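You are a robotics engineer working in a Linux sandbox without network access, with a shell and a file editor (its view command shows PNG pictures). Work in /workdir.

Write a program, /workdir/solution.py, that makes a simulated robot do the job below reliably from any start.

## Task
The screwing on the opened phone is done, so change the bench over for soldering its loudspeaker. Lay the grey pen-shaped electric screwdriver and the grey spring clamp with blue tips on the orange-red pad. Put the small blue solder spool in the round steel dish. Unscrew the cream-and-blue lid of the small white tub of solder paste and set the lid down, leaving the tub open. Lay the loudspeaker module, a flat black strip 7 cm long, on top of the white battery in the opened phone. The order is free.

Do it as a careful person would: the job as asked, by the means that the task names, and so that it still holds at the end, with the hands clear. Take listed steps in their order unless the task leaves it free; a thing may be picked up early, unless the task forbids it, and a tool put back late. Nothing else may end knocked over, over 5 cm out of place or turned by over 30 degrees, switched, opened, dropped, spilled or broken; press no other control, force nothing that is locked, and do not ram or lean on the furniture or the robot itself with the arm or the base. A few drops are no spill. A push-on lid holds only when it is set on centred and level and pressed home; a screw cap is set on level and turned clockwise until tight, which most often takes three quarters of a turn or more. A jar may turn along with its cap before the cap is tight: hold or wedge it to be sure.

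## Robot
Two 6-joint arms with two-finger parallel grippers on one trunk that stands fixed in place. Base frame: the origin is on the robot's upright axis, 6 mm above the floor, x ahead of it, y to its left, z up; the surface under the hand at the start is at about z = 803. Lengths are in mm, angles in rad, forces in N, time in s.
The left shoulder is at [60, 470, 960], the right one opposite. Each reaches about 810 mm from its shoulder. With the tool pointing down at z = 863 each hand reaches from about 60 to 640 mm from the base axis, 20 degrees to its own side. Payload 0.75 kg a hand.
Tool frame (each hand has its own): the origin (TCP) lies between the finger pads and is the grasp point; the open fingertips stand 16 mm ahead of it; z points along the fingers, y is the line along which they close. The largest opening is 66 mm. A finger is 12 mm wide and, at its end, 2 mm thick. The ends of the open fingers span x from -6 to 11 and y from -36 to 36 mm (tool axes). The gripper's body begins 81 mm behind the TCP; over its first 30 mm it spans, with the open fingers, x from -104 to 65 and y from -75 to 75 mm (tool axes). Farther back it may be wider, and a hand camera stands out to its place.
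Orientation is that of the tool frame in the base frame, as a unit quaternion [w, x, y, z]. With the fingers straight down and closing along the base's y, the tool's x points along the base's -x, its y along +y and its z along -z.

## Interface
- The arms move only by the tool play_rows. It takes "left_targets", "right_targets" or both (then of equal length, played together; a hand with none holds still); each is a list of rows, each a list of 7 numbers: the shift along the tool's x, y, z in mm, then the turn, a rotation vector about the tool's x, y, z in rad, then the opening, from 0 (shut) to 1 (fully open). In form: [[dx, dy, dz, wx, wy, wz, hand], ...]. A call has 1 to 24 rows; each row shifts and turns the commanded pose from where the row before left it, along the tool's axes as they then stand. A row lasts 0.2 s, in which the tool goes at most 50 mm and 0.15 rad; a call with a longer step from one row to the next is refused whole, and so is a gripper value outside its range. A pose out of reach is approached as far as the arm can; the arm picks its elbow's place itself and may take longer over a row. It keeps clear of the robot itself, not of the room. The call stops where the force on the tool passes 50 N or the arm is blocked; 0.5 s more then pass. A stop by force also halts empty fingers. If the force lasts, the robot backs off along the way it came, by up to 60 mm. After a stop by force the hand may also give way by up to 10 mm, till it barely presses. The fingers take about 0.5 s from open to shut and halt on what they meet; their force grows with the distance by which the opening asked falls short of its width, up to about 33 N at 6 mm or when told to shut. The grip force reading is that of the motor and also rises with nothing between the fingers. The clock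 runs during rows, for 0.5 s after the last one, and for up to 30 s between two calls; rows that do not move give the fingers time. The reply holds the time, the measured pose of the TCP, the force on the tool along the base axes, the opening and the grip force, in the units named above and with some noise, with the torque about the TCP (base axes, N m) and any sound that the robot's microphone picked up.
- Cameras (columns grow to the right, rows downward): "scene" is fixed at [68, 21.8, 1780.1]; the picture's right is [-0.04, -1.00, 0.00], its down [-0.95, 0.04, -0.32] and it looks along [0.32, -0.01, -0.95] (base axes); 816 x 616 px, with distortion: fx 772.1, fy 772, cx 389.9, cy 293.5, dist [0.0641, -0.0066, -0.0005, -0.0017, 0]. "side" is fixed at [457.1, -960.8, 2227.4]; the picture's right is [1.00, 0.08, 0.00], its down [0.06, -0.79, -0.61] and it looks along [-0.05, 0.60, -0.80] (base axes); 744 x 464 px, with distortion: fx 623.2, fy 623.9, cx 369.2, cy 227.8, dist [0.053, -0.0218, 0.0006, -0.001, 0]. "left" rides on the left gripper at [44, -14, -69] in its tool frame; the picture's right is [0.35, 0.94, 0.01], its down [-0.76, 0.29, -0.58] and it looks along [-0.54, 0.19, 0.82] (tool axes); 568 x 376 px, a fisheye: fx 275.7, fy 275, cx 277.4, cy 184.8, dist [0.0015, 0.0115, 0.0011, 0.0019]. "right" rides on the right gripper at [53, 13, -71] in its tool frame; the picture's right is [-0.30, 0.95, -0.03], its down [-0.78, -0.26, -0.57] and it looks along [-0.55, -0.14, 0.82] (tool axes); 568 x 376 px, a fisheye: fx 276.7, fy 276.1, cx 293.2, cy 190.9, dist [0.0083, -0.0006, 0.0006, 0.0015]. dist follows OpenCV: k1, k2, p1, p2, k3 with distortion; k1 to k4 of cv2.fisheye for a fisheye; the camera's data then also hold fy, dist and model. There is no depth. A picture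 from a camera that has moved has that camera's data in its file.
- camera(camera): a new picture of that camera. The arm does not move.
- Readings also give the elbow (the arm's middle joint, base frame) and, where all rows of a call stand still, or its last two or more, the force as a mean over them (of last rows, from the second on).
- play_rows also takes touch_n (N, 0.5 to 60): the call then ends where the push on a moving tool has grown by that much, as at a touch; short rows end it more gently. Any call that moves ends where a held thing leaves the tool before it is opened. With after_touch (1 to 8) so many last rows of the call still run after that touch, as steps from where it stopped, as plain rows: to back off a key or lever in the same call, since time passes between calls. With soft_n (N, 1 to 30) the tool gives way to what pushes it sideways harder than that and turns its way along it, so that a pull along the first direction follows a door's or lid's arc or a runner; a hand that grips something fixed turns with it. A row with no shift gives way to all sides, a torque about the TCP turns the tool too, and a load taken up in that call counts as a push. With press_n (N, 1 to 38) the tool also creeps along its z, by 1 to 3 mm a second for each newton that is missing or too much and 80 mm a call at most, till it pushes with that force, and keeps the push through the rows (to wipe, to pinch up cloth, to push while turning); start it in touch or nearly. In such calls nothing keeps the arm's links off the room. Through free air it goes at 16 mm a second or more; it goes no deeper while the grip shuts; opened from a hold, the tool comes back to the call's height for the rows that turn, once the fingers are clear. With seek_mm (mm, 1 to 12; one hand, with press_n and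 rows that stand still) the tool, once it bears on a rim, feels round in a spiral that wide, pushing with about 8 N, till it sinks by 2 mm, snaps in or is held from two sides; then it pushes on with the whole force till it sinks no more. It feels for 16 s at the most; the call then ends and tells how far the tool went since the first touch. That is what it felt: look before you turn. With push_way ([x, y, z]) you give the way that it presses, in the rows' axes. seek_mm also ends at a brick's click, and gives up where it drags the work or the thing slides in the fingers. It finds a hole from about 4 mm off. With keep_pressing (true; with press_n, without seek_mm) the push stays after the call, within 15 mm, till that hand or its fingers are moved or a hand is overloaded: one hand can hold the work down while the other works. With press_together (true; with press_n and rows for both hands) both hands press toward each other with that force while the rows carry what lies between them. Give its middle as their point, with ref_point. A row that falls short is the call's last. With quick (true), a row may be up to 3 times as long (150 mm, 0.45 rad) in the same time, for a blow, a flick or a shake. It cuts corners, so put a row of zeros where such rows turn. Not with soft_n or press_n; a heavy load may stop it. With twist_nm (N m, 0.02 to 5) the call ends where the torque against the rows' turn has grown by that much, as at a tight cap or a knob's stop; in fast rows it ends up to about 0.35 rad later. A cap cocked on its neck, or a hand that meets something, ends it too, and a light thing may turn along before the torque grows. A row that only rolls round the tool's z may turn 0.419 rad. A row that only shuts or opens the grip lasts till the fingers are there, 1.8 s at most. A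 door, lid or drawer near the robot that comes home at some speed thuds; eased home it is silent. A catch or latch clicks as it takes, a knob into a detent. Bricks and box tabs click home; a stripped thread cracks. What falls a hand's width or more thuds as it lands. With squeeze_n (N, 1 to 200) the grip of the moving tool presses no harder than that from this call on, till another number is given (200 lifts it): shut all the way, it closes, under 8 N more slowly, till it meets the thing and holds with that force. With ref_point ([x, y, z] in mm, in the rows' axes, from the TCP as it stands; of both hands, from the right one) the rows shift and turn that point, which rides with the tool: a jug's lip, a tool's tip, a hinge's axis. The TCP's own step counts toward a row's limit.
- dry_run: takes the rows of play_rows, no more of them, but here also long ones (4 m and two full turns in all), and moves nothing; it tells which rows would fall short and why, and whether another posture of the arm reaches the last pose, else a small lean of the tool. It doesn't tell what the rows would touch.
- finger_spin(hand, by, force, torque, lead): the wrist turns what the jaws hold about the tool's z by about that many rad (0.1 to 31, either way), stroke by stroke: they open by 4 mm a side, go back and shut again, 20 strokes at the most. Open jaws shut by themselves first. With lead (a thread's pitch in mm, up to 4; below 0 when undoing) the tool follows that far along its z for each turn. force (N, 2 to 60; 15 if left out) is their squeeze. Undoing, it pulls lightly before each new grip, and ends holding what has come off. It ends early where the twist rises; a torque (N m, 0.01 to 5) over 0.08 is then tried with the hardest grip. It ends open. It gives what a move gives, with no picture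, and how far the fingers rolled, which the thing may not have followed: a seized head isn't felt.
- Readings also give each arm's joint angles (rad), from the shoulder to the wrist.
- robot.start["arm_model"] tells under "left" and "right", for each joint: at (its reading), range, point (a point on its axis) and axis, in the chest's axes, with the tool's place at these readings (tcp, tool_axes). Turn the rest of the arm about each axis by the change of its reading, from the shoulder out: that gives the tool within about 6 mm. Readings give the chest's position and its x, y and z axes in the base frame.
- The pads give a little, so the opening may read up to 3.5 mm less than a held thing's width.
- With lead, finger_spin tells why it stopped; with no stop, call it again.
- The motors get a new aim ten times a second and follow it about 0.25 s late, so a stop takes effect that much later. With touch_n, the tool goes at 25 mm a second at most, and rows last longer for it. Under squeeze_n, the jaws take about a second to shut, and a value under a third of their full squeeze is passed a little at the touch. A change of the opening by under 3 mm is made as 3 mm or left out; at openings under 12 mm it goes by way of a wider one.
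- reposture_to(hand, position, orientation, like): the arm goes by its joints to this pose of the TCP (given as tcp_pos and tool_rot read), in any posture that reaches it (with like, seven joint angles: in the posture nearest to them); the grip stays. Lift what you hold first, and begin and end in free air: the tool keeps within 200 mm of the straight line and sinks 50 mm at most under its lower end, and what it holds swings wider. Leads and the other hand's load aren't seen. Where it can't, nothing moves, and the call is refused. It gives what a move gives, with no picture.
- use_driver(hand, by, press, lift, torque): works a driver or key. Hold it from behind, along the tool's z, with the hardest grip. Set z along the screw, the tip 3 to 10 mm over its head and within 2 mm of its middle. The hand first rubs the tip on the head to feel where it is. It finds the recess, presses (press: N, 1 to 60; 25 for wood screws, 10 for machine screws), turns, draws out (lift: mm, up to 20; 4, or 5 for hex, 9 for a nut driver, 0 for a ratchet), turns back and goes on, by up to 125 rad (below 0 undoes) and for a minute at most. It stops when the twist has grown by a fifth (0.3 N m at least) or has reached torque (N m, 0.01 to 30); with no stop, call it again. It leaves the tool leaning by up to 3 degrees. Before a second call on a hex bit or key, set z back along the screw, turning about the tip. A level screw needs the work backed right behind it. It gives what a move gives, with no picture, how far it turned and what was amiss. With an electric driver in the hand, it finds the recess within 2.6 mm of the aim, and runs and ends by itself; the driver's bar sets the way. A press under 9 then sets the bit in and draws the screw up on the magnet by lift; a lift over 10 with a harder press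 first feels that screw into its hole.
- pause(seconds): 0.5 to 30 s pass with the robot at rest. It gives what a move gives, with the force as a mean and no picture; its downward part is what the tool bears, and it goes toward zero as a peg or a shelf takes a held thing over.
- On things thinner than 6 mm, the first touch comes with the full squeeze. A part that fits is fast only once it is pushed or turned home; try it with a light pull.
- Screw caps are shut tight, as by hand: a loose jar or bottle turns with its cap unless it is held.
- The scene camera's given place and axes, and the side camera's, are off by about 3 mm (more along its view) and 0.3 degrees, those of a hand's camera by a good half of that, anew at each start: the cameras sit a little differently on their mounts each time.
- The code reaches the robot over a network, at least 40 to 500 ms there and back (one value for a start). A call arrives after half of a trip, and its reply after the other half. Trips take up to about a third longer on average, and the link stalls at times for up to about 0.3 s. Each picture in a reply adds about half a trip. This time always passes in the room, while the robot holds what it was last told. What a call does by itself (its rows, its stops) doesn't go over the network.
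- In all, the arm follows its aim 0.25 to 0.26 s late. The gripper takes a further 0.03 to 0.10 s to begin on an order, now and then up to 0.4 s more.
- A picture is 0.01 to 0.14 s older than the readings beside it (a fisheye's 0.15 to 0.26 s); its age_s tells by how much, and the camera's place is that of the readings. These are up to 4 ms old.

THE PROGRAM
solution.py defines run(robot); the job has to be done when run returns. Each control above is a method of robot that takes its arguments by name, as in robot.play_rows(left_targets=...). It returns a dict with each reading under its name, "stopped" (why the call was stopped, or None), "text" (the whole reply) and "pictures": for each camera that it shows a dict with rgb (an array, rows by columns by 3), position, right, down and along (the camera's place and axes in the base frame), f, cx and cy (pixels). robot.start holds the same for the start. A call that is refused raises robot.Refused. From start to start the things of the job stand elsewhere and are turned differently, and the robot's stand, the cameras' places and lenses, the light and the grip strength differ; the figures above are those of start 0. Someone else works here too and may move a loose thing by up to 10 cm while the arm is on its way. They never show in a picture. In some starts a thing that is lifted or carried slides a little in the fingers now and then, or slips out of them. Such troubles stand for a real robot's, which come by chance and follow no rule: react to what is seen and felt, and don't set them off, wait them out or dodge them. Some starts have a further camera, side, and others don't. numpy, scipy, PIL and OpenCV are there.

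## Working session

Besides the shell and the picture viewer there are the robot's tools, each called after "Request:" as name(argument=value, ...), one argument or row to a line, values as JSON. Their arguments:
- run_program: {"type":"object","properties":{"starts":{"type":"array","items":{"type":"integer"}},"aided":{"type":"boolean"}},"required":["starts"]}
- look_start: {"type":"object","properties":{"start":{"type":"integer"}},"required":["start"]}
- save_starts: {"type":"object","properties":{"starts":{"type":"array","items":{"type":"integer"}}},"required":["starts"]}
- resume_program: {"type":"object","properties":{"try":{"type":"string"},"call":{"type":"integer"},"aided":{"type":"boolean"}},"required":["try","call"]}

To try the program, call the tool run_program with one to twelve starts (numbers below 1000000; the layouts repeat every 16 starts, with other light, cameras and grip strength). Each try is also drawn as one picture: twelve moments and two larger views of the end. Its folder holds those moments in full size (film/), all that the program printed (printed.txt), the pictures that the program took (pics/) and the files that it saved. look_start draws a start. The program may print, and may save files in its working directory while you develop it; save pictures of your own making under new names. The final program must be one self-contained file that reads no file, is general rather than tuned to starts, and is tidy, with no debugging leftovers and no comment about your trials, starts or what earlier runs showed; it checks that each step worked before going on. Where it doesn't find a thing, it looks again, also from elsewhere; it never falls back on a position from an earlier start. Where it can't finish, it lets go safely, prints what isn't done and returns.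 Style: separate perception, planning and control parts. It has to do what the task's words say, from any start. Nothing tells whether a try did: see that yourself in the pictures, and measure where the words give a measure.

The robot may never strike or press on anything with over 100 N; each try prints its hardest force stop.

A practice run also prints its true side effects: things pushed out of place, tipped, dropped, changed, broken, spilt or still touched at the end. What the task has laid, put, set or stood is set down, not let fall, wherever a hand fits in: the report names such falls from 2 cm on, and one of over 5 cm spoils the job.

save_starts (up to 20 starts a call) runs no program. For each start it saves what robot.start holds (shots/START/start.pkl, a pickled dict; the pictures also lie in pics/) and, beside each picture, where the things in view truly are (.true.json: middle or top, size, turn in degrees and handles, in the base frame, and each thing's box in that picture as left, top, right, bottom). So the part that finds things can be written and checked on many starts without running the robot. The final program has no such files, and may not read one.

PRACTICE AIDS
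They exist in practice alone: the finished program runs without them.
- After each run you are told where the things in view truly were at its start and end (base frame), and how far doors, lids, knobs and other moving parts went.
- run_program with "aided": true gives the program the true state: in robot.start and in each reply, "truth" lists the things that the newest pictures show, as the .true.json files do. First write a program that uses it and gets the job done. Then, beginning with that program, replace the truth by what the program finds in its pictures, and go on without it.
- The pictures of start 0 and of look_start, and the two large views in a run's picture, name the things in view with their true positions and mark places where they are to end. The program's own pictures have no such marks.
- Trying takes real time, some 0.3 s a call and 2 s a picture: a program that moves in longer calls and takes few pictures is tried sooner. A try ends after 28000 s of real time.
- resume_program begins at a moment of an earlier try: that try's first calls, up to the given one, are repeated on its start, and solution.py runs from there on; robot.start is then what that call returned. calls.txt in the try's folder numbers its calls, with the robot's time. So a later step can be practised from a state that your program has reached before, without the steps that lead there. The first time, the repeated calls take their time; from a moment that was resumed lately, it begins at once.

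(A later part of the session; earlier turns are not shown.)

```bash
cd /workdir && ls && wc -l src/*.py && cat src/dd_bench.py
```

```text
build.py
cam.py
dev.py
dev_a.py
dev_rec.py
dev_snap.py
dev_survey.py
dev_trace.py
ed.py
exp1.py
exp2.py
exp3.py
exp4.py
exp_head.py
kin.py
lg.py
mk.sh
mock.py
pics
replay.py
rp.py
runs
shots
slips.py
sol.py
solution.py
sp.sh
src
src_018
src_021
src_025
src_029
src_033
start0
t1.py
t10.py
t11.py
t12.py
t13.py
t14.py
t15.py
t16.py
t17.py
t18.py
t19.py
t2.py
t20.py
t21.py
t22.py
t23.py
t24.py
t25.py
t26.py
t27.py
t28.py
t29.py
t3.py
t30.py
t31.py
t32.py
t33.py
t34.py
t35.py
t36.py
t37.py
t38.py
t39.py
t4.py
t40.py
t41.py
t42.py
t43.py
t44.py
t45.py
t46.py
t47.py
t48.py
t49.py
t5.py
t50.py
t51.py
t52.py
t53.py
t54.py
t55.py
t56.py
t57.py
t58.py
t59.py
t6.py
t7.py
t8.py
t9.py
v
   155 src/a_geometry.py
   116 src/b_views.py
   300 src/c_calibration.py
   269 src/d_things.py
   214 src/dd_bench.py
   155 src/e_space.py
   374 src/f_plans.py
   165 src/g_control.py
   296 src/h_station.py
   209 src/i_job.py
  2253 total
# =============================================================================
# Perception: the bench as a whole
# =============================================================================

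# The microscope as rounded boxes (low corner, high corner, radius), from the bench under its lens.
MICROSCOPE_PARTS = (((0, 0, 228), (0, 0, 370), 37),  # body
                    ((-14, -14, 208), (14, 14, 230), 14),  # lens ring
                    ((-45, -9, 148), (-45, -9, 190), 4),  # needle of the hanging probe
                    ((-45, -9, 185), (-45, -9, 320), 8),  # its handle
                    ((-48, -60, 280), (250, -9, 335), 0),  # its holder and lead
                    ((-20, -54, 368), (42, 54, 425), 0),  # head
                    ((-55, -52, 410), (0, 52, 480), 0),  # eyepiece tubes
                    ((-82, -52, 445), (-30, 52, 495), 0),  # eyepieces
                    ((30, -30, 285), (280, 55, 385), 0))  # focus drive and boom
LENS_AHEAD = np.array([65.0, 0, 0])  # of the eyepieces
STAIN_CELLS = {"wood": 40, "orange": 12}  # smaller marks on these grounds are no things
WORK_DEPTH = 370.0
USUAL_HEIGHT = 807.0  # of a bench whose things have their usual size


def around(place, reach):
    return place[:2] - reach, place[:2] + reach


class Bench:
    """Where things are on the bench, as far as the views show it."""

    def __init__(self, calibration, scene, hand_views):
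        self.calibration, self.things, self.last_known = calibration, {}, {}
        for view in (scene, *hand_views):
            calibration.enter(view)
        calibration.height = rough_height(scene, hand_views)
        self.front = None
        self.first_views = []  # from before anything was moved
        self.find_fixtures(scene)
        for view in hand_views:
            calibration.tie(view)

    @property
    def height(self):
        return self.calibration.height

    @property
    def scale(self):
        return self.height / USUAL_HEIGHT

    @property
    def views(self):
        """The views of the bench, newest first."""
        return [view for view in self.calibration.views[::-1]
                if view.camera not in HANDS or view in self.calibration.landmarks]

    def find_fixtures(self, view):
        for kind, least in ((MICROSCOPE, 0.3), (PAD, 0.18)):  # the microscope hides half of the pad
            if not self.locate(kind, [view], least=least) and kind not in self.things:
                raise Trouble(f"the {kind.name} was not found")
            self.hide_microscope(view)
        self.things[MICROSCOPE].yaw = self.things[PAD].yaw
        self.front = front_edge(view, self.things[PAD])

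    def hide_microscope(self, view):
        for low, high, radius in MICROSCOPE_PARTS:
            border = max(0.8 * radius, 5)
            corners = list(itertools.product(*zip(LENS_AHEAD + low - border, LENS_AHEAD + high + border)))
            view.hide(apply(np.linalg.inv(view.pose), self.things[MICROSCOPE].at(corners)))

    def add(self, view):
        self.calibration.enter(view)
        if view.camera in HANDS:
            self.calibration.tie(view)
        else:
            self.find_fixtures(view)
        return view

    def ground(self, kind, place):
        """The height of what a thing of this kind would rest on at a place."""
        supports = () if kind in (PAD, MICROSCOPE) else ((PAD, 1, 16), (PAD, 0, 10), (PHONE, 0, 10), (DISH, 1, 2))
        if kind.usual is SPEAKER and not self.things[PAD].covers(place - [20, 0, 0]):  # it fits under the mat's edge
            supports = supports[2:]
        tops = [top for support, face, top in supports
                if support is not kind and support in self.things and self.things[support].covers(place, face)]
        return self.height + self.scale * max(tops, default=0)

    def sightings(self, view, kind, level, area):
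        """What may be a thing of this kind in one view, fitted to it."""
        grid = level_grid(area[0] - kind.radius, area[1] + kind.radius, level + self.scale * kind.level, 8.0)
        seen = np.clip(grid[well_seen(view, grid)][:, :2], *area)
        if len(seen):
            shown = (seen.min(0), seen.max(0) + 4)
            for thing in candidates(self.uncovered(view, kind, level), kind, self.scale, level, shown):
                yield self.fit([view], seated(view, thing, self.ground(kind, thing.place)))
        known = self.things.get(kind.usual)
        if known and known.kind is kind and seen_share(view, known) > 0.7:
            yield self.fit([view], replace(known, place=np.r_[known.place[:2], self.ground(kind, known.place)]))

    def cover_for(self, kind, level):
        """The thing and face that the loudspeaker is lost in: the battery's dark patch, or the mat's overhang."""
        cover, face = (PHONE, 2) if level > self.height + 5 else (PAD, 0)
        return self.things.get(cover) if kind.usual is SPEAKER else None, face

    def uncovered(self, view, kind, level):
        cover, face = self.cover_for(kind, level)
        return view.without(cover.hull(face)) if cover else view

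    def fit(self, views, thing, spans=(2.0, 0.7)):
        """A thing fitted to views, and scored by the part of it that can show."""
        cover, face = self.cover_for(thing.kind, thing.place[Z])
        views = [self.uncovered(view, thing.kind, thing.place[Z]) for view in views]
        thing = fit_thing(views, thing, self.scale, spans)
        if cover and cover.covers(thing.at(thing.kind.edges[::4]), face) > 0.1:
            thing.score *= 0.8 / np.clip(seen_share(views[0], thing), thing.kind.least_seen, 0.8)
        return thing

    def borne_out(self, thing, views):
        """A thing fitted to the three views that show it best, with their mean score."""
        showing = [view for view in views if seen_share(view, thing) > 0.7][:6]
        scores = np.array([self.fit([view], thing, (1.2,)).score for view in showing])
        best = np.argsort(-scores)[:3]
        good = [showing[index] for index in best if scores[index] > FOUND]
        score = scores[best].mean() if showing else thing.score
        if len(views) > 3 and not any(view.camera in HANDS for view in good):
            score = min(score, FOUND)
        return replace(self.fit(good, thing) if good else thing, score=score)

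    def locate(self, kind, views, area=BENCH_AREA, least=FOUND):
        """Look for a thing in some views and note where it is. Gives None if they do not show it."""
        best = None
        expected = self.ground(kind, np.r_[np.mean(area, 0), 0]) if area is not BENCH_AREA else self.height
        for level, view, look in itertools.product((expected, 2 * self.height + 14 - expected), views, kind.looks):
            for thing in self.sightings(view, look, level, area):
                if thing.score > 0.8 * least and self.is_possible(thing):
                    thing = self.borne_out(thing, views)
                    if thing.score > (best.score if best else least):
                        best = thing
            if best and best.score > (CLEAR if len(views) > 1 else least + 0.12):
                break
        if best:
            if len(kind.headings) == 1 and kind in self.last_known:  # its heading does not show
                best.yaw = self.last_known[kind].yaw
            self.note(best)
        return best

    def note(self, thing):
        self.things[thing.kind.usual] = self.last_known[thing.kind.usual] = thing

    def is_under(self, points):
        """Which points are over the work area, from the bench's front edge to the back of the pad."""
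        depths = apply(np.linalg.inv(self.front), points)[..., X]
        return (depths > 8) & (depths < WORK_DEPTH * self.scale)

    def is_possible(self, thing):
        """Whether a sighting is in the work area, and not a part of the screwdriver that looks like the loudspeaker."""
        if thing.kind.usual is SPEAKER and DRIVER in self.things and self.things[DRIVER].covers(thing.place):
            return False
        return self.front is None or self.is_under(thing.place)

    def room(self, colour, level, area, leaving):
        """A function that tells how far points lie inside what is bare and of one colour, once a thing has left."""
        grid = level_grid(*area, level, 1.5)
        bare = bare_cells(self.views, grid, colour)
        if colour == "orange":  # if the thing is on the pad it has fallen there, so the first views show that ground
            bare |= leaving.is_over(grid, 32) & bare_cells(self.first_views, grid, colour)
        elif abs(leaving.place[Z] - level) < 3:
            bare |= leaving.is_over(grid, 10)
        bare &= self.is_under(grid)
        for kind, thing in self.things.items():
            if kind not in (PAD, MICROSCOPE, leaving.kind.usual):
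                bare &= ~thing.is_over(grid)
        depth = 1.5 * ndimage.distance_transform_edt(np.pad(bare[1:-1, 1:-1], 1)).astype(np.float32)
        return lambda points: sample(depth, (points - grid[0, 0])[..., 1::-1] / 1.5)


def bare_cells(views, grid, colour):
    """Which cells of a level grid show even ground of a colour, each in its first fixed view and first moving one."""
    bare, known = np.ones(grid.shape[:2], bool), np.zeros((2,) + grid.shape[:2], bool)
    for view in views:
        judged = known[int(view.camera in HANDS)]
        shades = blurred(sample(blurred(view.shades, view.blur_for(grid)), view.project(grid)), 0.7)
        steps = norm(np.concatenate(np.gradient(shades * SHADE_WEIGHTS, axis=(0, 1)), -1))
        new = ndimage.binary_erosion(well_seen(view, grid), iterations=2, border_value=1) & ~judged
        bare &= ~new | (likeness(shades, colour) > 0.3) & (steps < 0.14)
        judged |= new
    marks = ndimage.label(~bare)[0]
    bare |= np.bincount(marks.ravel())[marks] < STAIN_CELLS[colour]
    if colour == "orange":
        bare &= ~specks(views, grid)
    return bare & known.any(0)


def specks(views, grid):
    """Where tiny things such as screws lie on an even ground: darker spots in the nearest view of each cell."""
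    found, finest = np.zeros(grid.shape[:2], bool), np.full(grid.shape[:2], np.inf)
    for view in views:
        colours = np.log(sample(blurred(view.rgb, view.blur_for(grid)), view.project(grid)) + 8)
        darker = np.any(cv2.medianBlur(colours, 5) - colours > (0.06, 0.18, 0.25), -1)
        nearest = ndimage.binary_erosion(well_seen(view, grid), iterations=2) & (view.pixel_size(grid) < finest)
        found[nearest], finest[nearest] = darker[nearest], view.pixel_size(grid[nearest])
    return ndimage.binary_dilation(found, iterations=2)


def front_edge(view, pad):
    """A pose on the bench's front edge, with x across it: the long straight line at which the red wood begins."""
    lines = pad.pose @ turned_about(np.outer(np.arange(-290, -225, 2), [pad.scale, 0, 0]),
                                    np.radians(np.arange(-6, 6, 0.25)))
    sides = np.array([[(x, y, 0, 1) for y in range(-300, 400, 10)] for x in (-4, 4)])
    pixels = view.project(np.einsum("lij,spj->slpi", lines, sides)[..., :3])
    outer, inner = sample(blurred(view.shades[..., 1], 1.0), pixels)
    return lines[np.sum(np.clip(inner - outer, -0.15, 0.15) * sample(view.valid, pixels).all(0), -1).argmax()]


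def seated(view, thing, ground):
    """A thing moved along a view's line of sight until it rests at a height."""
    ray = thing.at(thing.kind.level * UP) - place_of(view.pose)
    return replace(thing, place=thing.place + ray * (ground - thing.place[Z]) / ray[Z])
```

```bash
cd /workdir && cat src/d_things.py
```

```text
# =============================================================================
# Perception: the things of the job, found by their outlines and colours
# =============================================================================

# Ranges of lightness, redness and blueness, as View.shades gives them.
COLOURS = {"black": ((0, 3.9), (-0.5, 0.3), (-0.3, 1.2)),
           "charcoal": ((0, 4.9), (-0.14, 0.06), (-0.12, 0.2)),
           "slate": ((3.7, 5), (-0.12, 0.01), (-0.07, 0.12)),
           "paste": ((4, 5.3), (-0.06, 0.08), (-0.1, 0.1)),
           "grey": ((4.5, 6), (-0.12, 0.06), (-0.12, 0.14)),
           "white": ((4.9, 6), (-0.1, 0.1), (-0.15, 0.12)),
           "cream": ((4.7, 6), (-0.07, 0.15), (-0.35, 0)),
           "yellow": ((4.6, 6), (-0.08, 0.2), (-1.2, -0.15)),
           "orange": ((4.4, 6), (0.4, 1.2), (-1, 0)),
           "green": ((4.2, 6), (-2, -0.35), (-0.9, -0.15)),
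           "cyan": ((4.2, 6), (-2, -0.15), (-0.02, 0.6)),
           "blue": ((4.1, 6), (-1, 0.1), (0.3, 2)),
           "wood": ((3.7, 5.3), (0.03, 0.6), (-0.3, 0.25))}
EVEN_COLOURS = ("slate",)  # of matt faces, which are equally light all over
SHADE_WEIGHTS = np.array([1, 2.5, 1.5], np.float32)
FOUND = 0.5  # the least score of a thing that is really there
SURE = 0.56  # a score that needs no further picture
CLEAR = 0.64  # a score that no look-alike reaches


def likeness(shades, colour, lightness=None):
    """From 1 for shades within a colour's ranges down to 0 for those well outside, or not of a given lightness."""
    if colour.startswith("not "):
        return 1 - likeness(shades, colour[4:], lightness)
    if lightness is not None:
        return likeness(shades, colour) * (np.abs(shades[..., 0] - lightness) < 0.17)
    low, high = np.transpose(COLOURS[colour]).astype(np.float32)
    outside = np.maximum(np.maximum(low - shades, shades - high), 0)
    return np.maximum(1 - outside @ np.array([2, 10, 8], np.float32), 0)


def disc(radius, height, x=0, y=0, slope=0.0, arc=(0, 2 * np.pi)):
    angles = np.linspace(*arc, 33)
    return np.c_[x + radius * np.cos(angles) * np.cos(slope), y + radius * np.sin(angles),
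                 height + radius * np.cos(angles) * np.sin(slope)]


def polygon(height, *corners):
    return np.c_[corners, np.full(len(corners), float(height))]


def mirrored(height, *corners):
    return polygon(height, *corners, *((x, -y) for x, y in corners[::-1]))


def outer_corners(points):
    return points[cv2.convexHull(points[:, :2].astype(np.float32), returnPoints=False)[:, 0]]


def points_round(outline, start, spacing):
    """Evenly spaced points on a closed outline."""
    ring = np.vstack([outline, outline[:1]])
    lengths = np.r_[0, np.cumsum(norm(np.diff(ring, axis=0)))]
    at = start + np.arange(0.6, lengths[-1], spacing)
    return np.transpose([np.interp(at, lengths, values) for values in ring.T])


def lid_faces(height):
    return [("cream", disc(19.2, height)), ("yellow", disc(15.5, height)),
            ("cyan", disc(15.5, height, arc=(0.43, np.pi - 0.43)))]


class Kind:
    """How a thing of usual size looks from above, as coloured faces that are painted in turn."""

    def __init__(self, name, faces, headings=range(0, 360, 4), size_spread=0.02, beside=None, least_seen=1.0,
                 usual=None):
        self.name, self.faces, self.headings, self.size_spread = name, faces, headings, size_spread
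        self.least_seen = least_seen  # the share of its outline by which it can be told
        self.usual, self.looks = usual or self, []  # the same thing on its usual face, and on any
        self.usual.looks.append(self)
        corners = np.vstack([outline for _, outline in faces])
        self.low, self.high = corners.min(0) * [1, 1, 0], corners.max(0)
        self.radius = norm(corners[:, :2]).max()
        self.is_round = np.isclose(self.radius, self.high[X])
        self.edges, ahead = (np.vstack([points_round(outline, start, self.radius / 24) for _, outline in faces])
                             for start in (0, 0.01))
        self.tangents = (ahead - self.edges) / 0.01
        self.level = np.median(self.edges[:, Z])
        self.spots = self.scatter_spots(beside)

    def scatter_spots(self, beside):
        """Points at which each colour should show, on the thing and, if that colour is given, beside it."""
        spots = {colour: [] for colour in [*dict(self.faces), beside] if colour}
        outlines = [outline[:, :2].astype(np.float32) for _, outline in self.faces]
        for spot in np.random.default_rng(0).uniform(self.low - 8, self.high + 8, (1500, 3)):
            depths = np.array([cv2.pointPolygonTest(outline, spot[:2], True) for outline in outlines])
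            if depths.max() > 0 and np.abs(depths).min() > 0.8:
                colour, outline = self.faces[np.flatnonzero(depths > 0)[-1]]
                spots.get(colour, []).append([*spot[:2], outline[:, Z].mean()])
            elif beside and -8 < depths.max() < -4:
                spots[beside].append([*spot[:2], 0])
        return {colour: np.array(points) for colour, points in spots.items()}


PAD = Kind("pad", [("cyan", polygon(10, (-142, 208), (95, 235), (100, 150), (-96, 152), (-88, -152), (-109, -153))),
                   ("orange", polygon(16, (-91, 146), (94, 143), (93, -140), (-81, -152)))],
           range(-40, 41, 2), least_seen=0.6)
MICROSCOPE = Kind("microscope", [(colour, disc(radius, 478, 0, y, 0.55))
                                 for colour, radius in (("charcoal", 17.5), (None, 11.7)) for y in (-33.3, 33.3)],
                  range(-40, 41, 4))
DRIVER = Kind("screwdriver", [("grey", mirrored(9.5, (-72, 5), (-68, 7.5), (-58, 9.3), (58.5, 9.3))),
                              ("charcoal", mirrored(9.5, (58.5, 8.7), (75.5, 8.7))),
                              ("charcoal", mirrored(18, (-11.5, 1.5), (-8.5, 4), (18, 4), (21, 1.5)))],
              range(0, 360, 3))
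CLAMP_ARM = polygon(11, (-45.5, 14.3), (20, 6.7), (20, 4), (-45.5, 11.6))
CLAMP = Kind("clamp", [("grey", CLAMP_ARM), ("grey", CLAMP_ARM * [1, -1, 1]), ("grey", disc(6.3, 12)),
                       ("blue", mirrored(11, (20.5, 9.2), (35.5, 7.8)))], size_spread=0.08)
CLAMP_ON_EDGE = Kind("clamp", [("grey", np.array([(-45.5, 5.5, 27), (20, 5.5, 17), (20, -5.5, 17), (-45.5, -5.5, 27)])),
                               ("blue", mirrored(18, (20.5, 6), (35.5, 6)))], size_spread=0.08, usual=CLAMP)
SPEAKER = Kind("loudspeaker", [("slate", polygon(3.5, (-36, 6), (4.5, 9.5), (15, 7.3), (35.5, 6.8), (35.5, -2.5),
                                                 (22, -9.3), (-34, -3.3)))], beside="not slate", least_seen=0.5)
PHONE = Kind("phone", [(None, mirrored(11, (-71, 32), (-64, 40), (93, 40), (100, 32))),
                       ("white", polygon(10, (-42, 35), (42, 35), (42, 24), (24, 22), (22, 9.5), (1, 9.5), (1, -22),
                                         (42, -23), (42, -35), (-42, -35))),
                       ("charcoal", polygon(10, (42, 24), (24, 22), (22, 9.5), (1, 9.5), (1, -22), (42, -23))),
                       ("green", polygon(10, (-5, 35), (20, 35), (20, 18), (14, 11), (1, 11), (-5, 18)))])
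SPOOL = Kind("spool", [("blue", disc(16.7, 28)), ("black", disc(7.2, 28))], [0], size_spread=0.06)
DISH = Kind("dish", [("grey", disc(47.5, 20)), ("grey", disc(36, 2))], [0], size_spread=0.06)
OPEN_TUB = Kind("open tub", [("white", disc(17.5, 18)), ("paste", disc(15, 18))], [0])
TUB_FOOT = Kind("underside of the tub", [("not white", disc(16.7, 0))])
TUB = Kind("tub", lid_faces(21.5), range(0, 360, 15))
LID = Kind("lid", lid_faces(7.5), range(0, 360, 15))


@dataclass
class Thing:
    """A thing of some kind as it lies: its foot's place, its heading and its size against the usual."""
    kind: Kind
    place: np.ndarray
    yaw: float
    scale: float
    score: float = 0.0

    @property
    def pose(self):
        return shift(self.place) @ spin(Z, self.yaw)

    def at(self, points):
        """Points of the kind's model, in the base frame."""
        return apply(self.pose, np.asarray(points) * self.scale)

    def own(self, points):
        """Points of the base frame, in the kind's model."""
        return apply(np.linalg.inv(self.pose), points) / self.scale

    def is_over(self, points, border=0.0):
        """Which points lie within the thing's circle or rectangle and a border round it."""
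        own = self.own(points)[..., :2]
        if self.kind.is_round:
            return norm(own) < self.kind.radius + border
        return np.all((own > self.kind.low[:2] - border) & (own < self.kind.high[:2] + border), -1)

    def hull(self, face):
        """The outer corners of one of its faces."""
        return outer_corners(self.at(self.kind.faces[face][1]))

    def covers(self, points, face=0):
        """The share of some points, or of a single one, that lie within a face's hull."""
        hull = self.hull(face)[:, :2].astype(np.float32)
        return np.mean([cv2.pointPolygonTest(hull, point[:2], False) > 0 for point in np.atleast_2d(points)])


def outline_steps(view, thing, span):
    """The change of shade across and along a thing's edges, over twice a span in mm, and which are seen."""
    along = max(span, view.pixel_size(thing.place)) / thing.scale * thing.kind.tangents
    across = np.cross(along, UP)
    pixels = view.project(thing.at(thing.kind.edges + np.array([across, -across, along, -along])))
    shades = sample(view.shades, pixels) * SHADE_WEIGHTS
    return norm(shades[0] - shades[1]), norm(shades[2] - shades[3]), sample(view.valid, pixels).all(0)


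def seen_share(view, thing):
    return well_seen(view, thing.at(thing.kind.edges)).mean()


def score_in(view, thing):
    """From 0 to 1, how well a view bears out a thing's edges and colours."""
    across, along, seen = outline_steps(view, thing, 1.0)
    edges = np.sum(seen * (across**2 - along**2) / (across**2 + along**2 + 0.12**2)) / max(seen.sum(), 0.8 * len(seen))
    colours, lightness = [], None
    for colour, spots in thing.kind.spots.items():
        pixels = view.project(thing.at(spots))
        shades = sample(view.shades, pixels)[sample(view.valid, pixels) > 0]
        if colour in EVEN_COLOURS and len(shades):
            lightness = np.median(shades[:, 0])
        colours.append((likeness(shades, colour, lightness).sum() + 0.5) / (len(shades) + 1))
    return max(edges, 0) * np.sqrt(np.mean(colours) * np.min(colours))


def fit_thing(views, thing, scale, spans):
    """Shift, turn, raise and size a thing until its edges lie on those in the views."""
    units = np.array([1, 1, 0.5, 1 / thing.kind.radius, 1 / thing.kind.radius])
    weights = [outline_steps(view, thing, 4.0)[2] / view.pixel_size(thing.place)**2 for view in views]

    def moved(step):
        step = step * units
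        return replace(thing, place=thing.place + step[:3], yaw=thing.yaw + step[3], scale=thing.scale + step[4])

    def cost(step, span):
        trial = moved(step)
        strength = np.log1p(np.array([outline_steps(view, trial, span)[0] for view in views]) / 0.15)
        unusual = step[Z]**2 + ((trial.scale / scale - 1) / thing.kind.size_spread)**2
        return 0.004 * unusual - np.sum(strength * weights) / (np.sum(weights) + 1e-6)

    step = np.zeros(5)
    for span in spans:
        step = minimize(cost, step, (span,), "Nelder-Mead", options={
            "initial_simplex": step + span * np.eye(6, 5), "xatol": 0.05, "fatol": 1e-3, "maxfev": 200}).x
    best = moved(step)
    return replace(best, score=score_in(views[0], best))


def tub_offset(view, frame, scale):
    """Where a held tub is in a frame near its foot, across the line of sight of a view from below."""
    view = replace(view, pose=np.linalg.inv(frame) @ view.pose)
    offsets = np.array([(0, y, z) for y, z in itertools.product(np.arange(-8, 8.1, 0.5), repeat=2)])
    scores = np.array([score_in(view, Thing(TUB_FOOT, offset, 0, scale)) for offset in offsets])
    return offsets[scores.argmax()] * (scores.max() > 0.4)


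def evidence(view, grid, colours):
    """Maps over a level grid: of what is seen, two of the edges' direction, and of the likeness to each colour."""
    pixels = view.project(grid)
    shades = sample(blurred(view.shades, view.blur_for(grid)), pixels)
    by_x, by_y = np.gradient(shades * SHADE_WEIGHTS, axis=(0, 1))
    xx, yy, xy = (by_x * by_x).sum(-1), (by_y * by_y).sum(-1), (by_x * by_y).sum(-1)
    strength = xx + yy + 0.07**2
    seen = cv2.erode(well_seen(view, grid).astype(np.uint8), None)
    return [seen.astype(np.float32), seen * (xx - yy) / strength, seen * 2 * xy / strength,
            *(np.where(seen, likeness(shades, colour), np.float32(0.6)) for colour in colours)]


def candidates(view, kind, scale, ground, area, count=4):
    """The likeliest few places and headings of a kind within an area, from one view."""
    cell = max(np.sqrt(kind.radius) / 4.5, 0.8 * view.pixel_size(np.r_[place_of(view.pose)[:2], ground + kind.level]))
    sizes = scale * (1 + kind.size_spread * np.array([-1, 0, 1] if kind.size_spread > 0.03 else [0]))
    half = int(sizes.max() * (kind.radius + 8) / cell) + 1
    low, high = np.array(area)
    grid = level_grid(low - half * cell, high + half * cell, ground + scale * kind.level, cell)
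    maps = evidence(view, grid, kind.spots)

    def gathered(image, points, weights):
        kernel = np.zeros((2 * half + 1,) * 2, np.float32)
        np.add.at(kernel, tuple(np.round(points[:, :2] / cell + half).astype(int).T), weights / len(points))
        return cv2.matchTemplate(image, kernel, cv2.TM_CCORR)

    found = []
    for size, yaw in itertools.product(sizes, np.radians(kind.headings)):
        trial = Thing(kind, np.zeros(3), yaw, size)
        edges, twice = trial.at(kind.edges), 2 * (np.arctan2(kind.tangents[:, Y], kind.tangents[:, X]) + yaw)
        scores = gathered(maps[1], edges, -np.cos(twice)) + gathered(maps[2], edges, -np.sin(twice))
        colours = [gathered(image, trial.at(spots), 1) for image, spots in zip(maps[3:], kind.spots.values())]
        scores *= (np.mean(colours, 0) + np.min(colours, 0)) / np.maximum(gathered(maps[0], edges, 1), kind.least_seen)
        for _ in range(2):
            i, j = np.unravel_index(scores.argmax(), scores.shape)
            found.append(replace(trial, place=np.r_[grid[i + half, j + half, :2], ground], score=scores[i, j] / 2))
            scores[max(i - half, 0):i + half, max(j - half, 0):j + half] = 0
    best = []
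    for thing in sorted(found, key=lambda each: -each.score):
        is_new = all(norm(thing.place - other.place) > 12 or np.cos(thing.yaw - other.yaw) < 0.8 for other in best)
        if is_new and thing.score > 0.15:
            best.append(thing)
    return best[:count]
```

```bash
cd /workdir && cat src/h_station.py src/i_job.py
```

```text
# =============================================================================
# Control: both arms at the bench, looking, taking and setting down
# =============================================================================

OTHER = {"left": "right", "right": "left"}
FARTHEST_STRAY = 130.0  # of a thing that has slipped or been moved
LOOSE_THINGS = (PHONE, DISH, SPOOL, TUB, DRIVER, CLAMP, SPEAKER)


class Station:
    """The two arms and what they know of the bench."""

    def __init__(self, robot):
        self.link, calibration = Link(robot), Calibration()
        self.arms = {hand: Arm(self.link, hand, calibration) for hand in HANDS}
        first_views = [arm.view_of(robot.start["pictures"][hand]) for hand, arm in self.arms.items()]
        for hand, arm in self.arms.items():
            arm.go([rest_pose(hand)], 35)
        self.carried = {}  # by hand, the transfer that it is in the middle of
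        self.placed = set()  # the kinds that were last set down by hand
        self.within_grasp = {}  # by kind, the thing as it lay when a hand last had room to grip it
        self.homes = {}  # by kind, the thing as it lay before a hand first took it
        self.faint = set()  # the kinds that show poorly in a hand's view, as under glare
        self.bench = Bench(calibration, self.scene_view(), first_views)

    # Getting about

    def space(self, hand, floor=CLUTTER_HEIGHT, without=()):
        return Space(self.arms[hand].body, obstacles(self.bench, without, floor), self.arms[OTHER[hand]].balls)

    def travel(self, hand, goal, floor=CLUTTER_HEIGHT, without=(), within=8.0):
        arm = self.arms[hand]
        stride = 25 if floor == CLUTTER_HEIGHT else 8
        arm.move(find_route(self.space(hand, floor, without), arm.pose, goal), stride, within)

    def withdraw(self, hand):
        """Draw an empty hand up from among the things, and open it wide."""
        arm = self.arms[hand]
        rise = hover_rise(self.bench, arm.pose)
        if rise > MARGIN:
            arm.move(way_out(self.space(hand, None, self.bench.things), arm.pose, rise), 10, 5)
        if arm.width < FULL_OPENING - 1:
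            arm.open_to(FULL_OPENING)

    def rest(self, hand):
        if norm(place_of(self.arms[hand].pose) - place_of(rest_pose(hand))) > 40:
            self.withdraw(hand)
            self.travel(hand, rest_pose(hand), within=30)

    # Looking

    def scene_view(self):
        view = View.of("scene", self.link.picture("scene"))
        for arm in self.arms.values():
            view.hide_balls(*arm.balls)
        return view

    def look_from_above(self):
        for hand in HANDS:
            if self.arms[hand].load is None:
                self.rest(hand)
        return self.bench.add(self.scene_view())

    def view_from(self, hand):
        arm = self.arms[hand]
        self.link.pause(0.5)
        view = arm.view_of(self.link.picture(hand))
        if arm.load is not None:
            view.hide(apply(np.linalg.inv(self.bench.calibration.mounts[hand]), arm.load[:, :3]))
        return view

    def look(self, hand):
        return self.bench.add(self.view_from(hand))

    def views_from(self, hand, poses):
        """Views from near each of those poses that the hand can get to."""
        self.withdraw(hand)
        for pose in poses:
            pose = nearest_free(self.space(hand), pose, room=2 * MARGIN)
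            if pose is not None:
                try:
                    self.travel(hand, pose, within=10)
                except NoWay:
                    continue
                yield self.look(hand)

    def survey(self):
        """Look at the bench from all sides, which also calibrates the arms, and note where things are."""
        for hand in HANDS:
            self.rest(OTHER[hand])
            if len(list(self.views_from(hand, survey_poses(self.bench, hand)))) < 2:
                raise Trouble(f"the {hand} hand has no room to look at the bench")
        self.look_from_above()
        self.bench.first_views = self.bench.views
        for kind in LOOSE_THINGS:
            self.bench.locate(kind, self.bench.views, least=0.4)

    def search(self, kind):
        """Look for a thing that is not where it was expected: from above, then with each free hand."""
        bench, last = self.bench, self.bench.last_known.get(kind)
        area = around(last.place, FARTHEST_STRAY) if last else BENCH_AREA
        bench.things.pop(kind, None)
        views = [self.look_from_above()]
        guess = bench.locate(kind, views, area, 0.35)
        if guess and guess.score > SURE:
            return guess
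        places = [thing.place for thing in (guess, last) if thing]
        for hand in sorted(HANDS, key=lambda each: sum(norm(shoulder_of(each) - place) for place in places)):
            if self.arms[hand].load is None:
                near = (itertools.islice(self.views_from(hand, viewing_poses(bench, place)), 2) for place in places)
                for view in itertools.chain(*near, self.views_from(hand, survey_poses(bench, hand)[:3])):
                    views.append(view)
                    if bench.locate(kind, [view], area, SURE):
                        return bench.things[kind]
                self.rest(hand)
        bench.things.pop(kind, None)
        if not bench.locate(kind, views, least=0.4):
            raise NotFound(f"the {kind.name} was not found")
        return bench.things[kind]

    def recognise(self, kind, view):
        """A thing as a new view shows it, where it was or within reach of there; or None."""
        place = self.bench.things[kind].place
        return (self.bench.locate(kind, [view], around(place, 14), 0.4)
                or self.bench.locate(kind, [view], around(place, FARTHEST_STRAY))
                or (self.bench.locate(kind, [view], around(place, 8), 0.15) if kind in self.faint else None))

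    def find_again(self, kind):
        """Search for a thing that a hand's view did not show. If it is there after all, less is asked of such views."""
        expected, found = self.bench.things[kind], self.search(kind)
        if found.score > SURE and is_unmoved(expected, found):
            self.faint.add(kind)
        return found

    def confirm(self, kind, hand):
        """See where a thing has come to lie that a hand has just left."""
        return self.recognise(kind, self.look(hand)) or self.find_again(kind)

    # Taking and setting down

    def approach(self, kind, goals_for, hands=HANDS, grips=GRIPS):
        """Bring a hand over a thing, and plan its transfer by what the hand sees from there."""
        bench = self.bench
        for _ in range(4):
            thing = bench.things.get(kind) or self.search(kind)
            bodies = [self.arms[hand].body for hand in hands]
            plan = plan_transfer(bench, bodies, thing, grips, *goals_for(bench, thing))
            self.rest(OTHER[plan.hand])
            self.withdraw(plan.hand)
            self.travel(plan.hand, plan.hover)
            seen = self.recognise(kind, self.look(plan.hand))
            if not seen:
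                self.find_again(kind)
            elif is_unmoved(thing, seen):
                body = self.arms[plan.hand].body
                return plan_transfer(bench, [body], seen, grips, *goals_for(bench, seen), plan.grasp)
        raise Trouble(f"the {kind.name} is not where it seemed to be")

    def take(self, plan):
        """Grip a thing and lift it. Gives the plan as it fits the grip that was got."""
        arm, thing, grip = self.arms[plan.hand], plan.thing, plan.grip
        arm.open_to(plan.width + grip.spare)
        self.travel(plan.hand, plan.lifted, None, [thing.kind], 2)
        self.placed.discard(thing.kind.usual)
        self.within_grasp[thing.kind] = thing
        self.homes.setdefault(thing.kind, thing)
        if grip.height > 0:
            arm.move([plan.grasp], 6, grip.within, may_touch=True)
        else:
            self.touch_down(plan)
        arm.grip(plan.width, grip.force, thing.kind.name)
        plan = self.note_hold(plan.as_gripped(arm.pose))
        arm.move([plan.lifted], 6, 4)
        self.check_hold(plan)
        return plan

    def touch_down(self, plan):
        """Lower the open fingers to the ground; again and narrower, if one comes to stand on something."""
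        arm = self.arms[plan.hand]
        for spare in plan.grip.spare * np.array([0.5, 0, 0]):
            arm.go([plan.grasp], 6)
            if tips_of(arm.pose)[Z] < plan.thing.place[Z] + 3.5:
                arm.ease()
                return
            arm.move([plan.lifted], 6, 2)
            arm.open_to(plan.width + spare)
        raise NoRoom(f"the fingers do not get down beside the {plan.thing.kind.name}")

    def note_hold(self, plan):
        self.carried[plan.hand] = plan
        self.arms[plan.hand].load = load_balls(plan.thing, plan.grasp)
        return plan

    def check_hold(self, plan):
        if not self.arms[plan.hand].holds(plan.width):
            raise Trouble(f"the {plan.thing.kind.name} slipped out of the fingers")

    def carry(self, plan, goal):
        """Bring what a hand holds to a pose; low and well over the bench if there is such a way, in case it slips."""
        arm = self.arms[plan.hand]
        space = self.space(plan.hand, plan.thing.scale * plan.grip.lift - MARGIN - 3, [plan.thing.kind])
        try:
            route = find_route(replace(space, bounds=carrying_bounds(self.bench, plan)), arm.pose, goal)
        except NoWay:
            route = find_route(space, arm.pose, goal)
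        arm.move(route, 8, 2.5)
        self.check_hold(plan)

    def set_down(self, plan):
        """Lower a thing from over its goal, let go and draw back."""
        arm = self.arms[plan.hand]
        arm.go([shift(-2 * UP) @ plan.release], 5)
        self.check_hold(plan)
        self.let_go(plan.hand)
        self.placed.add(plan.thing.kind.usual)
        self.withdraw(plan.hand)

    def let_go(self, hand):
        plan = self.carried.pop(hand)
        self.bench.note(plan.thing_at(self.arms[hand].pose))
        self.arms[hand].let_go(plan.grip.spare)

    def check_support(self, plan):
        """Make sure from over the goal that what the thing is to rest on is still there."""
        expected = self.bench.things[plan.grip.support]
        view = self.look(plan.hand)
        seen = self.recognise(expected.kind, view)
        if not (is_unmoved(expected, seen) if seen else seen_share(view, expected) < 0.7):
            self.free(plan.hand)
            self.find_again(expected.kind)
            raise Trouble(f"the {expected.kind.name} is not where it was")

    def drag_out(self, kind):
        """Press shut fingers on a flat thing, and slide it to where there is more room to grip it."""
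        plan = self.approach(kind, partial(drag_goals, self.within_grasp.get(kind)), grips=TOUCHES)
        arm = self.arms[plan.hand]
        arm.open_to(0, squeeze_n=plan.grip.force)
        self.travel(plan.hand, plan.lifted, None, [kind], 2)
        arm.move([plan.grasp], 6, plan.grip.within, may_touch=True)
        arm.go([plan.release], 3)
        self.bench.note(plan.thing_at(plan.release))
        self.withdraw(plan.hand)
        self.confirm(kind, plan.hand)

    def transfer(self, kind, goals_for):
        """Bring a thing to one of its goals, and see where it has come to lie."""
        support = GRIPS[kind].support
        if support and support not in self.bench.things:
            self.search(support)
        try:
            plan = self.take(self.approach(kind, goals_for, grips=LATER_GRIPS if kind in self.homes else GRIPS))
        except NoRoom:
            if kind not in TOUCHES:
                raise
            self.drag_out(kind)
            plan = self.take(self.approach(kind, goals_for))
        self.carry(plan, plan.over)
        if support:
            self.check_support(plan)
        self.set_down(plan)
        self.confirm(kind, plan.hand)

    def free(self, hand):
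        """Put back what a hand still holds, or else lower it where it is, and draw the hand up."""
        arm, plan = self.arms[hand], self.carried.get(hand)
        if plan and arm.holds(plan.width):
            with suppress(Trouble):
                self.carry(plan, plan.lifted)
                self.set_down(replace(plan, release=plan.grasp))
        if plan and arm.holds(plan.width):
            place = plan.thing_at(arm.pose).place
            with suppress(Trouble):
                arm.go([shift((self.bench.ground(plan.thing.kind, place) - place[Z]) * UP) @ arm.pose], 4)
        if hand in self.carried:
            self.let_go(hand)
        elif arm.order == 0:
            arm.let_go(8)
        self.withdraw(hand)

    def free_both(self):
        for hand in HANDS:
            for _ in range(2):
                with suppress(Trouble):
                    self.free(hand)
                    break

    def review(self):
        """With both hands clear, see whether things still lie where they were left."""
        view = self.look_from_above()
        for kind, thing in list(self.bench.things.items()):
            if kind not in (PAD, MICROSCOPE) and seen_share(view, thing) > 0.9:
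                if self.bench.locate(kind, [view], around(thing.place, 14), 0.25):
                    self.bench.note(thing)
                else:
                    with suppress(Trouble):
                        self.search(kind)
# =============================================================================
# The job
# =============================================================================

THREAD_LEAD = 0.4  # mm for each rad
LID_CLEAR = 14.0  # so far along the tub's axis a lid or the fingers are clear of its rim
PULL = 8.0  # so far the hand tries to lift the lid after a stroke
BODY_SPARE = 17.0
MOST_TURNS = 3
ROUNDS, ATTEMPTS = 2, 3


class TubOpener:
    """Opens the tub in the air, because on the bench there is no room for a second hand to hold it."""

    def __init__(self, station):
        self.station, (self.left, self.right) = station, station.arms.values()
        station.look_from_above()
        self.plan = station.approach(TUB, partial(tub_goals, station.homes.get(TUB)), ["left"])
        bodies = [self.left.body, self.right.body]
        self.handover = plan_handover(station.bench, bodies, self.plan.thing)
        self.lid_plan = plan_lid(station.bench, bodies, self.plan, self.handover)
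        self.body_width = self.plan.thing.scale * GRIPS[OPEN_TUB].width
        self.holder_pose = self.standby = None  # the right hand's, as it shut and before it came down

    @property
    def held(self):
        """The handover as it stands now that the right hand has the tub."""
        return self.handover.moved(self.holder_pose, self.right.pose)

    def run(self):
        station = self.station
        self.plan = station.take(self.plan)
        station.carry(self.plan, self.handover.lid_pose())
        self.handover = self.handover.moved(self.handover.lid_pose(), self.left.pose)
        try:
            self.hand_over()
            self.unscrew()
            self.set_lid_down()
        finally:
            self.hand_back()
        station.carry(self.plan, self.plan.over)
        station.set_down(self.plan)
        station.confirm(OPEN_TUB, "left")

    def reach_for_body(self):
        """Bring the right fingers round the tub's body. Gives the pose that the left hand should have against them."""
        station = self.station
        self.standby = nearest_free(station.space("right"), self.handover.body_pose(70), 90)
        if self.standby is None:
            raise NoWay("the right hand has no way to the tub")
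        self.right.open_to(self.body_width + BODY_SPARE)
        station.travel("right", self.standby)
        station.travel("right", self.handover.body_pose(35), 2, [TUB], 2)
        station.check_hold(self.plan)
        self.handover = self.handover.moved(self.handover.lid_pose(), self.left.pose)
        view = station.view_from("right")
        station.bench.calibration.enter(view)
        _, aside, higher = tub_offset(view, self.handover.frame, self.handover.scale)
        self.handover.frame = self.handover.frame @ shift(higher * UP)
        seen = replace(self.handover, frame=self.handover.frame @ shift([0, aside, 0]))
        self.right.move([seen.body_pose(22), seen.body_pose()], 5, 3, may_touch=True)
        return np.linalg.inv(seen.body_pose()) @ self.left.pose

    def hand_over(self):
        """Take the tub in the right hand, so low that the left fingers have room to turn above it."""
        against = self.reach_for_body()
        before = self.left.pose
        for allowed in (1.5, 2, 3):
            self.station.link.pause(1.0)
            self.left.move([self.right.pose @ against], 3, 1.3, may_touch=True)
            self.right.grip(self.body_width, 200, "tub")
            if abs(step_between(self.right.pose @ against, self.left.pose)[Z]) < allowed:
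                self.handover, self.holder_pose = self.handover.moved(before, self.left.pose), self.right.pose
                return
            self.right.open_to(self.body_width + BODY_SPARE)
        raise Trouble("the hands do not line up on the tub")

    def unscrew(self):
        """Turn the lid stroke by stroke, and try it with a light pull after each, until it comes off."""
        first, last = self.handover.stroke
        yaws, yaw = np.linspace(first, last, int((last - first) / 0.1) + 2), HOLDING_YAW
        lid_width = self.left.width
        for turned in np.arange(0, MOST_TURNS * 2 * np.pi, last - first):
            rises = 0.5 + THREAD_LEAD * (min(turned, np.pi) + yaws - first)
            self.left.let_go(12)
            self.left.move([self.held.lid_pose(each, LID_CLEAR) for each in (yaw, first)], 3, 2)
            self.left.move([self.held.lid_pose(first, rises[0])], 3, 2, may_touch=True)
            self.left.grip(self.plan.width, 200, "lid")
            if self.left.width < lid_width - 2:
                raise Trouble("the left fingers have not shut on the lid")
            turning = self.held.moved(self.held.lid_pose(first, rises[0]), shift(self.left.trim) @ self.left.pose)
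            self.left.follow(joints_for("left", turning.lid_pose(yaws, rises)[1:]))
            seated, yaw = self.lid_height(), last
            self.left.go([turning.lid_pose(last, rises[-1] + PULL + min(turned, 6))], 2)
            if not (self.right.holds(self.body_width) and self.left.holds(self.plan.width)):
                raise Trouble("the tub slipped while its lid was turned")
            if self.lid_height() > seated + 0.4 * PULL:
                return
        raise Trouble("the lid does not come off")

    def lid_height(self):
        return (np.linalg.inv(self.held.frame) @ self.left.pose)[Z, 3]

    def set_lid_down(self):
        station, tub = self.station, self.plan.thing
        deeper = shift(tub.scale * (GRIPS[TUB].height - GRIPS[OPEN_TUB].height) * UP)
        self.plan = replace(self.plan.as_gripped(self.plan.grasp @ deeper), thing=replace(tub, kind=OPEN_TUB))
        del station.bench.things[TUB]
        station.note_hold(self.lid_plan)
        self.left.move([self.held.lid_pose(self.handover.stroke[1], LID_CLEAR)], 3, 3)
        station.carry(self.lid_plan, self.lid_plan.over)
        station.set_down(self.lid_plan)
        if not station.recognise(LID, station.look("left")):
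            del station.bench.things[LID]

    def hand_back(self):
        """Take the tub in the left hand again, open or not, and draw the right hand away."""
        station, kind = self.station, self.plan.thing.kind
        if kind is OPEN_TUB:
            station.free("left")
        if self.holder_pose is not None and self.right.holds(self.body_width) and not self.left.holds(self.plan.width):
            if kind is TUB:
                self.left.go([self.left.pose @ shift(-LID_CLEAR * UP)], 3)
            self.left.open_to(self.plan.width + 12)
            station.travel("left", self.held.lid_pose(rise=LID_CLEAR), 2, [TUB], 2)
            rise = self.handover.scale * (GRIPS[kind].height - GRIPS[TUB].height)
            self.left.move([self.held.lid_pose(rise=rise)], 4, 2, may_touch=True)
            self.left.grip(self.plan.width, GRIPS[kind].force, kind.name)
        station.note_hold(self.plan)
        if self.standby is not None:
            self.right.open_to(self.body_width + BODY_SPARE)
            if norm(place_of(self.right.pose) - place_of(self.handover.body_pose())) < 25:
                self.right.move([self.right.pose @ shift(-35 * UP)], 6, 4)
            station.travel("right", self.standby, 2, [TUB])
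            station.travel("right", rest_pose("right"), within=30)


def open_tub(station):
    """Unscrew the lid if it is still on; else stand tub and lid down properly if one of them has slipped."""
    bench = station.bench
    if TUB in station.homes and TUB in bench.things:  # the lid may have come off in a mishap
        if bench.locate(OPEN_TUB, [station.look_from_above()], around(bench.things[TUB].place, FARTHEST_STRAY), CLEAR):
            del bench.things[TUB]
    if not {LID, OPEN_TUB} & {*bench.things, *station.placed}:
        TubOpener(station).run()
    for kind, goals_for in ((OPEN_TUB, partial(tub_goals, station.homes[TUB])), (LID, lid_goals)):
        if kind not in station.placed:
            station.transfer(kind, goals_for)
        elif kind not in station.bench.things:
            station.search(kind)


def is_tub_open(station):
    return {LID, OPEN_TUB} <= station.placed & {*station.bench.things}


@dataclass
class Step:
    words: str
    do: callable
    is_done: callable


def laying(words, kind, goals_for, is_there):
    def is_done(station):
        things = station.bench.things
        return (kind in station.placed and kind in things and (GRIPS[kind].support or PAD) in things
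                and is_there(station.bench, things[kind]))
    return Step(words, lambda station: station.transfer(kind, goals_for), is_done)


STEPS = (laying("put the solder spool in the dish", SPOOL, dish_goals, is_in_dish),
         laying("lay the screwdriver on the pad", DRIVER, pad_goals, is_on_pad),
         laying("lay the clamp on the pad", CLAMP, pad_goals, is_on_pad),
         Step("open the tub and set its lid down", open_tub, is_tub_open),
         laying("lay the loudspeaker on the battery", SPEAKER, battery_goals, is_on_battery))


def work_through(station, step):
    for _ in range(ATTEMPTS):
        if step.is_done(station):
            return
        try:
            step.do(station)
        except Trouble as trouble:
            print(f"Trying to {step.words}: {trouble}.")
            station.free_both()
            if isinstance(trouble, NotFound):
                return


def run(robot):
    station = None
    try:
        station = Station(robot)
        station.survey()
        for _ in range(ROUNDS):
            for step in STEPS:
                work_through(station, step)
            station.review()
            if all(step.is_done(station) for step in STEPS):
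                break
    except Exception as error:  # whatever it is, the hands have to let go
        print(f"Cannot go on: {error!r}.")
        if station:
            station.free_both()
    undone = [step.words for step in STEPS if not (station and step.is_done(station))]
    print(f"Not done: {'; '.join(undone)}." if undone else "The bench is changed over.")
```

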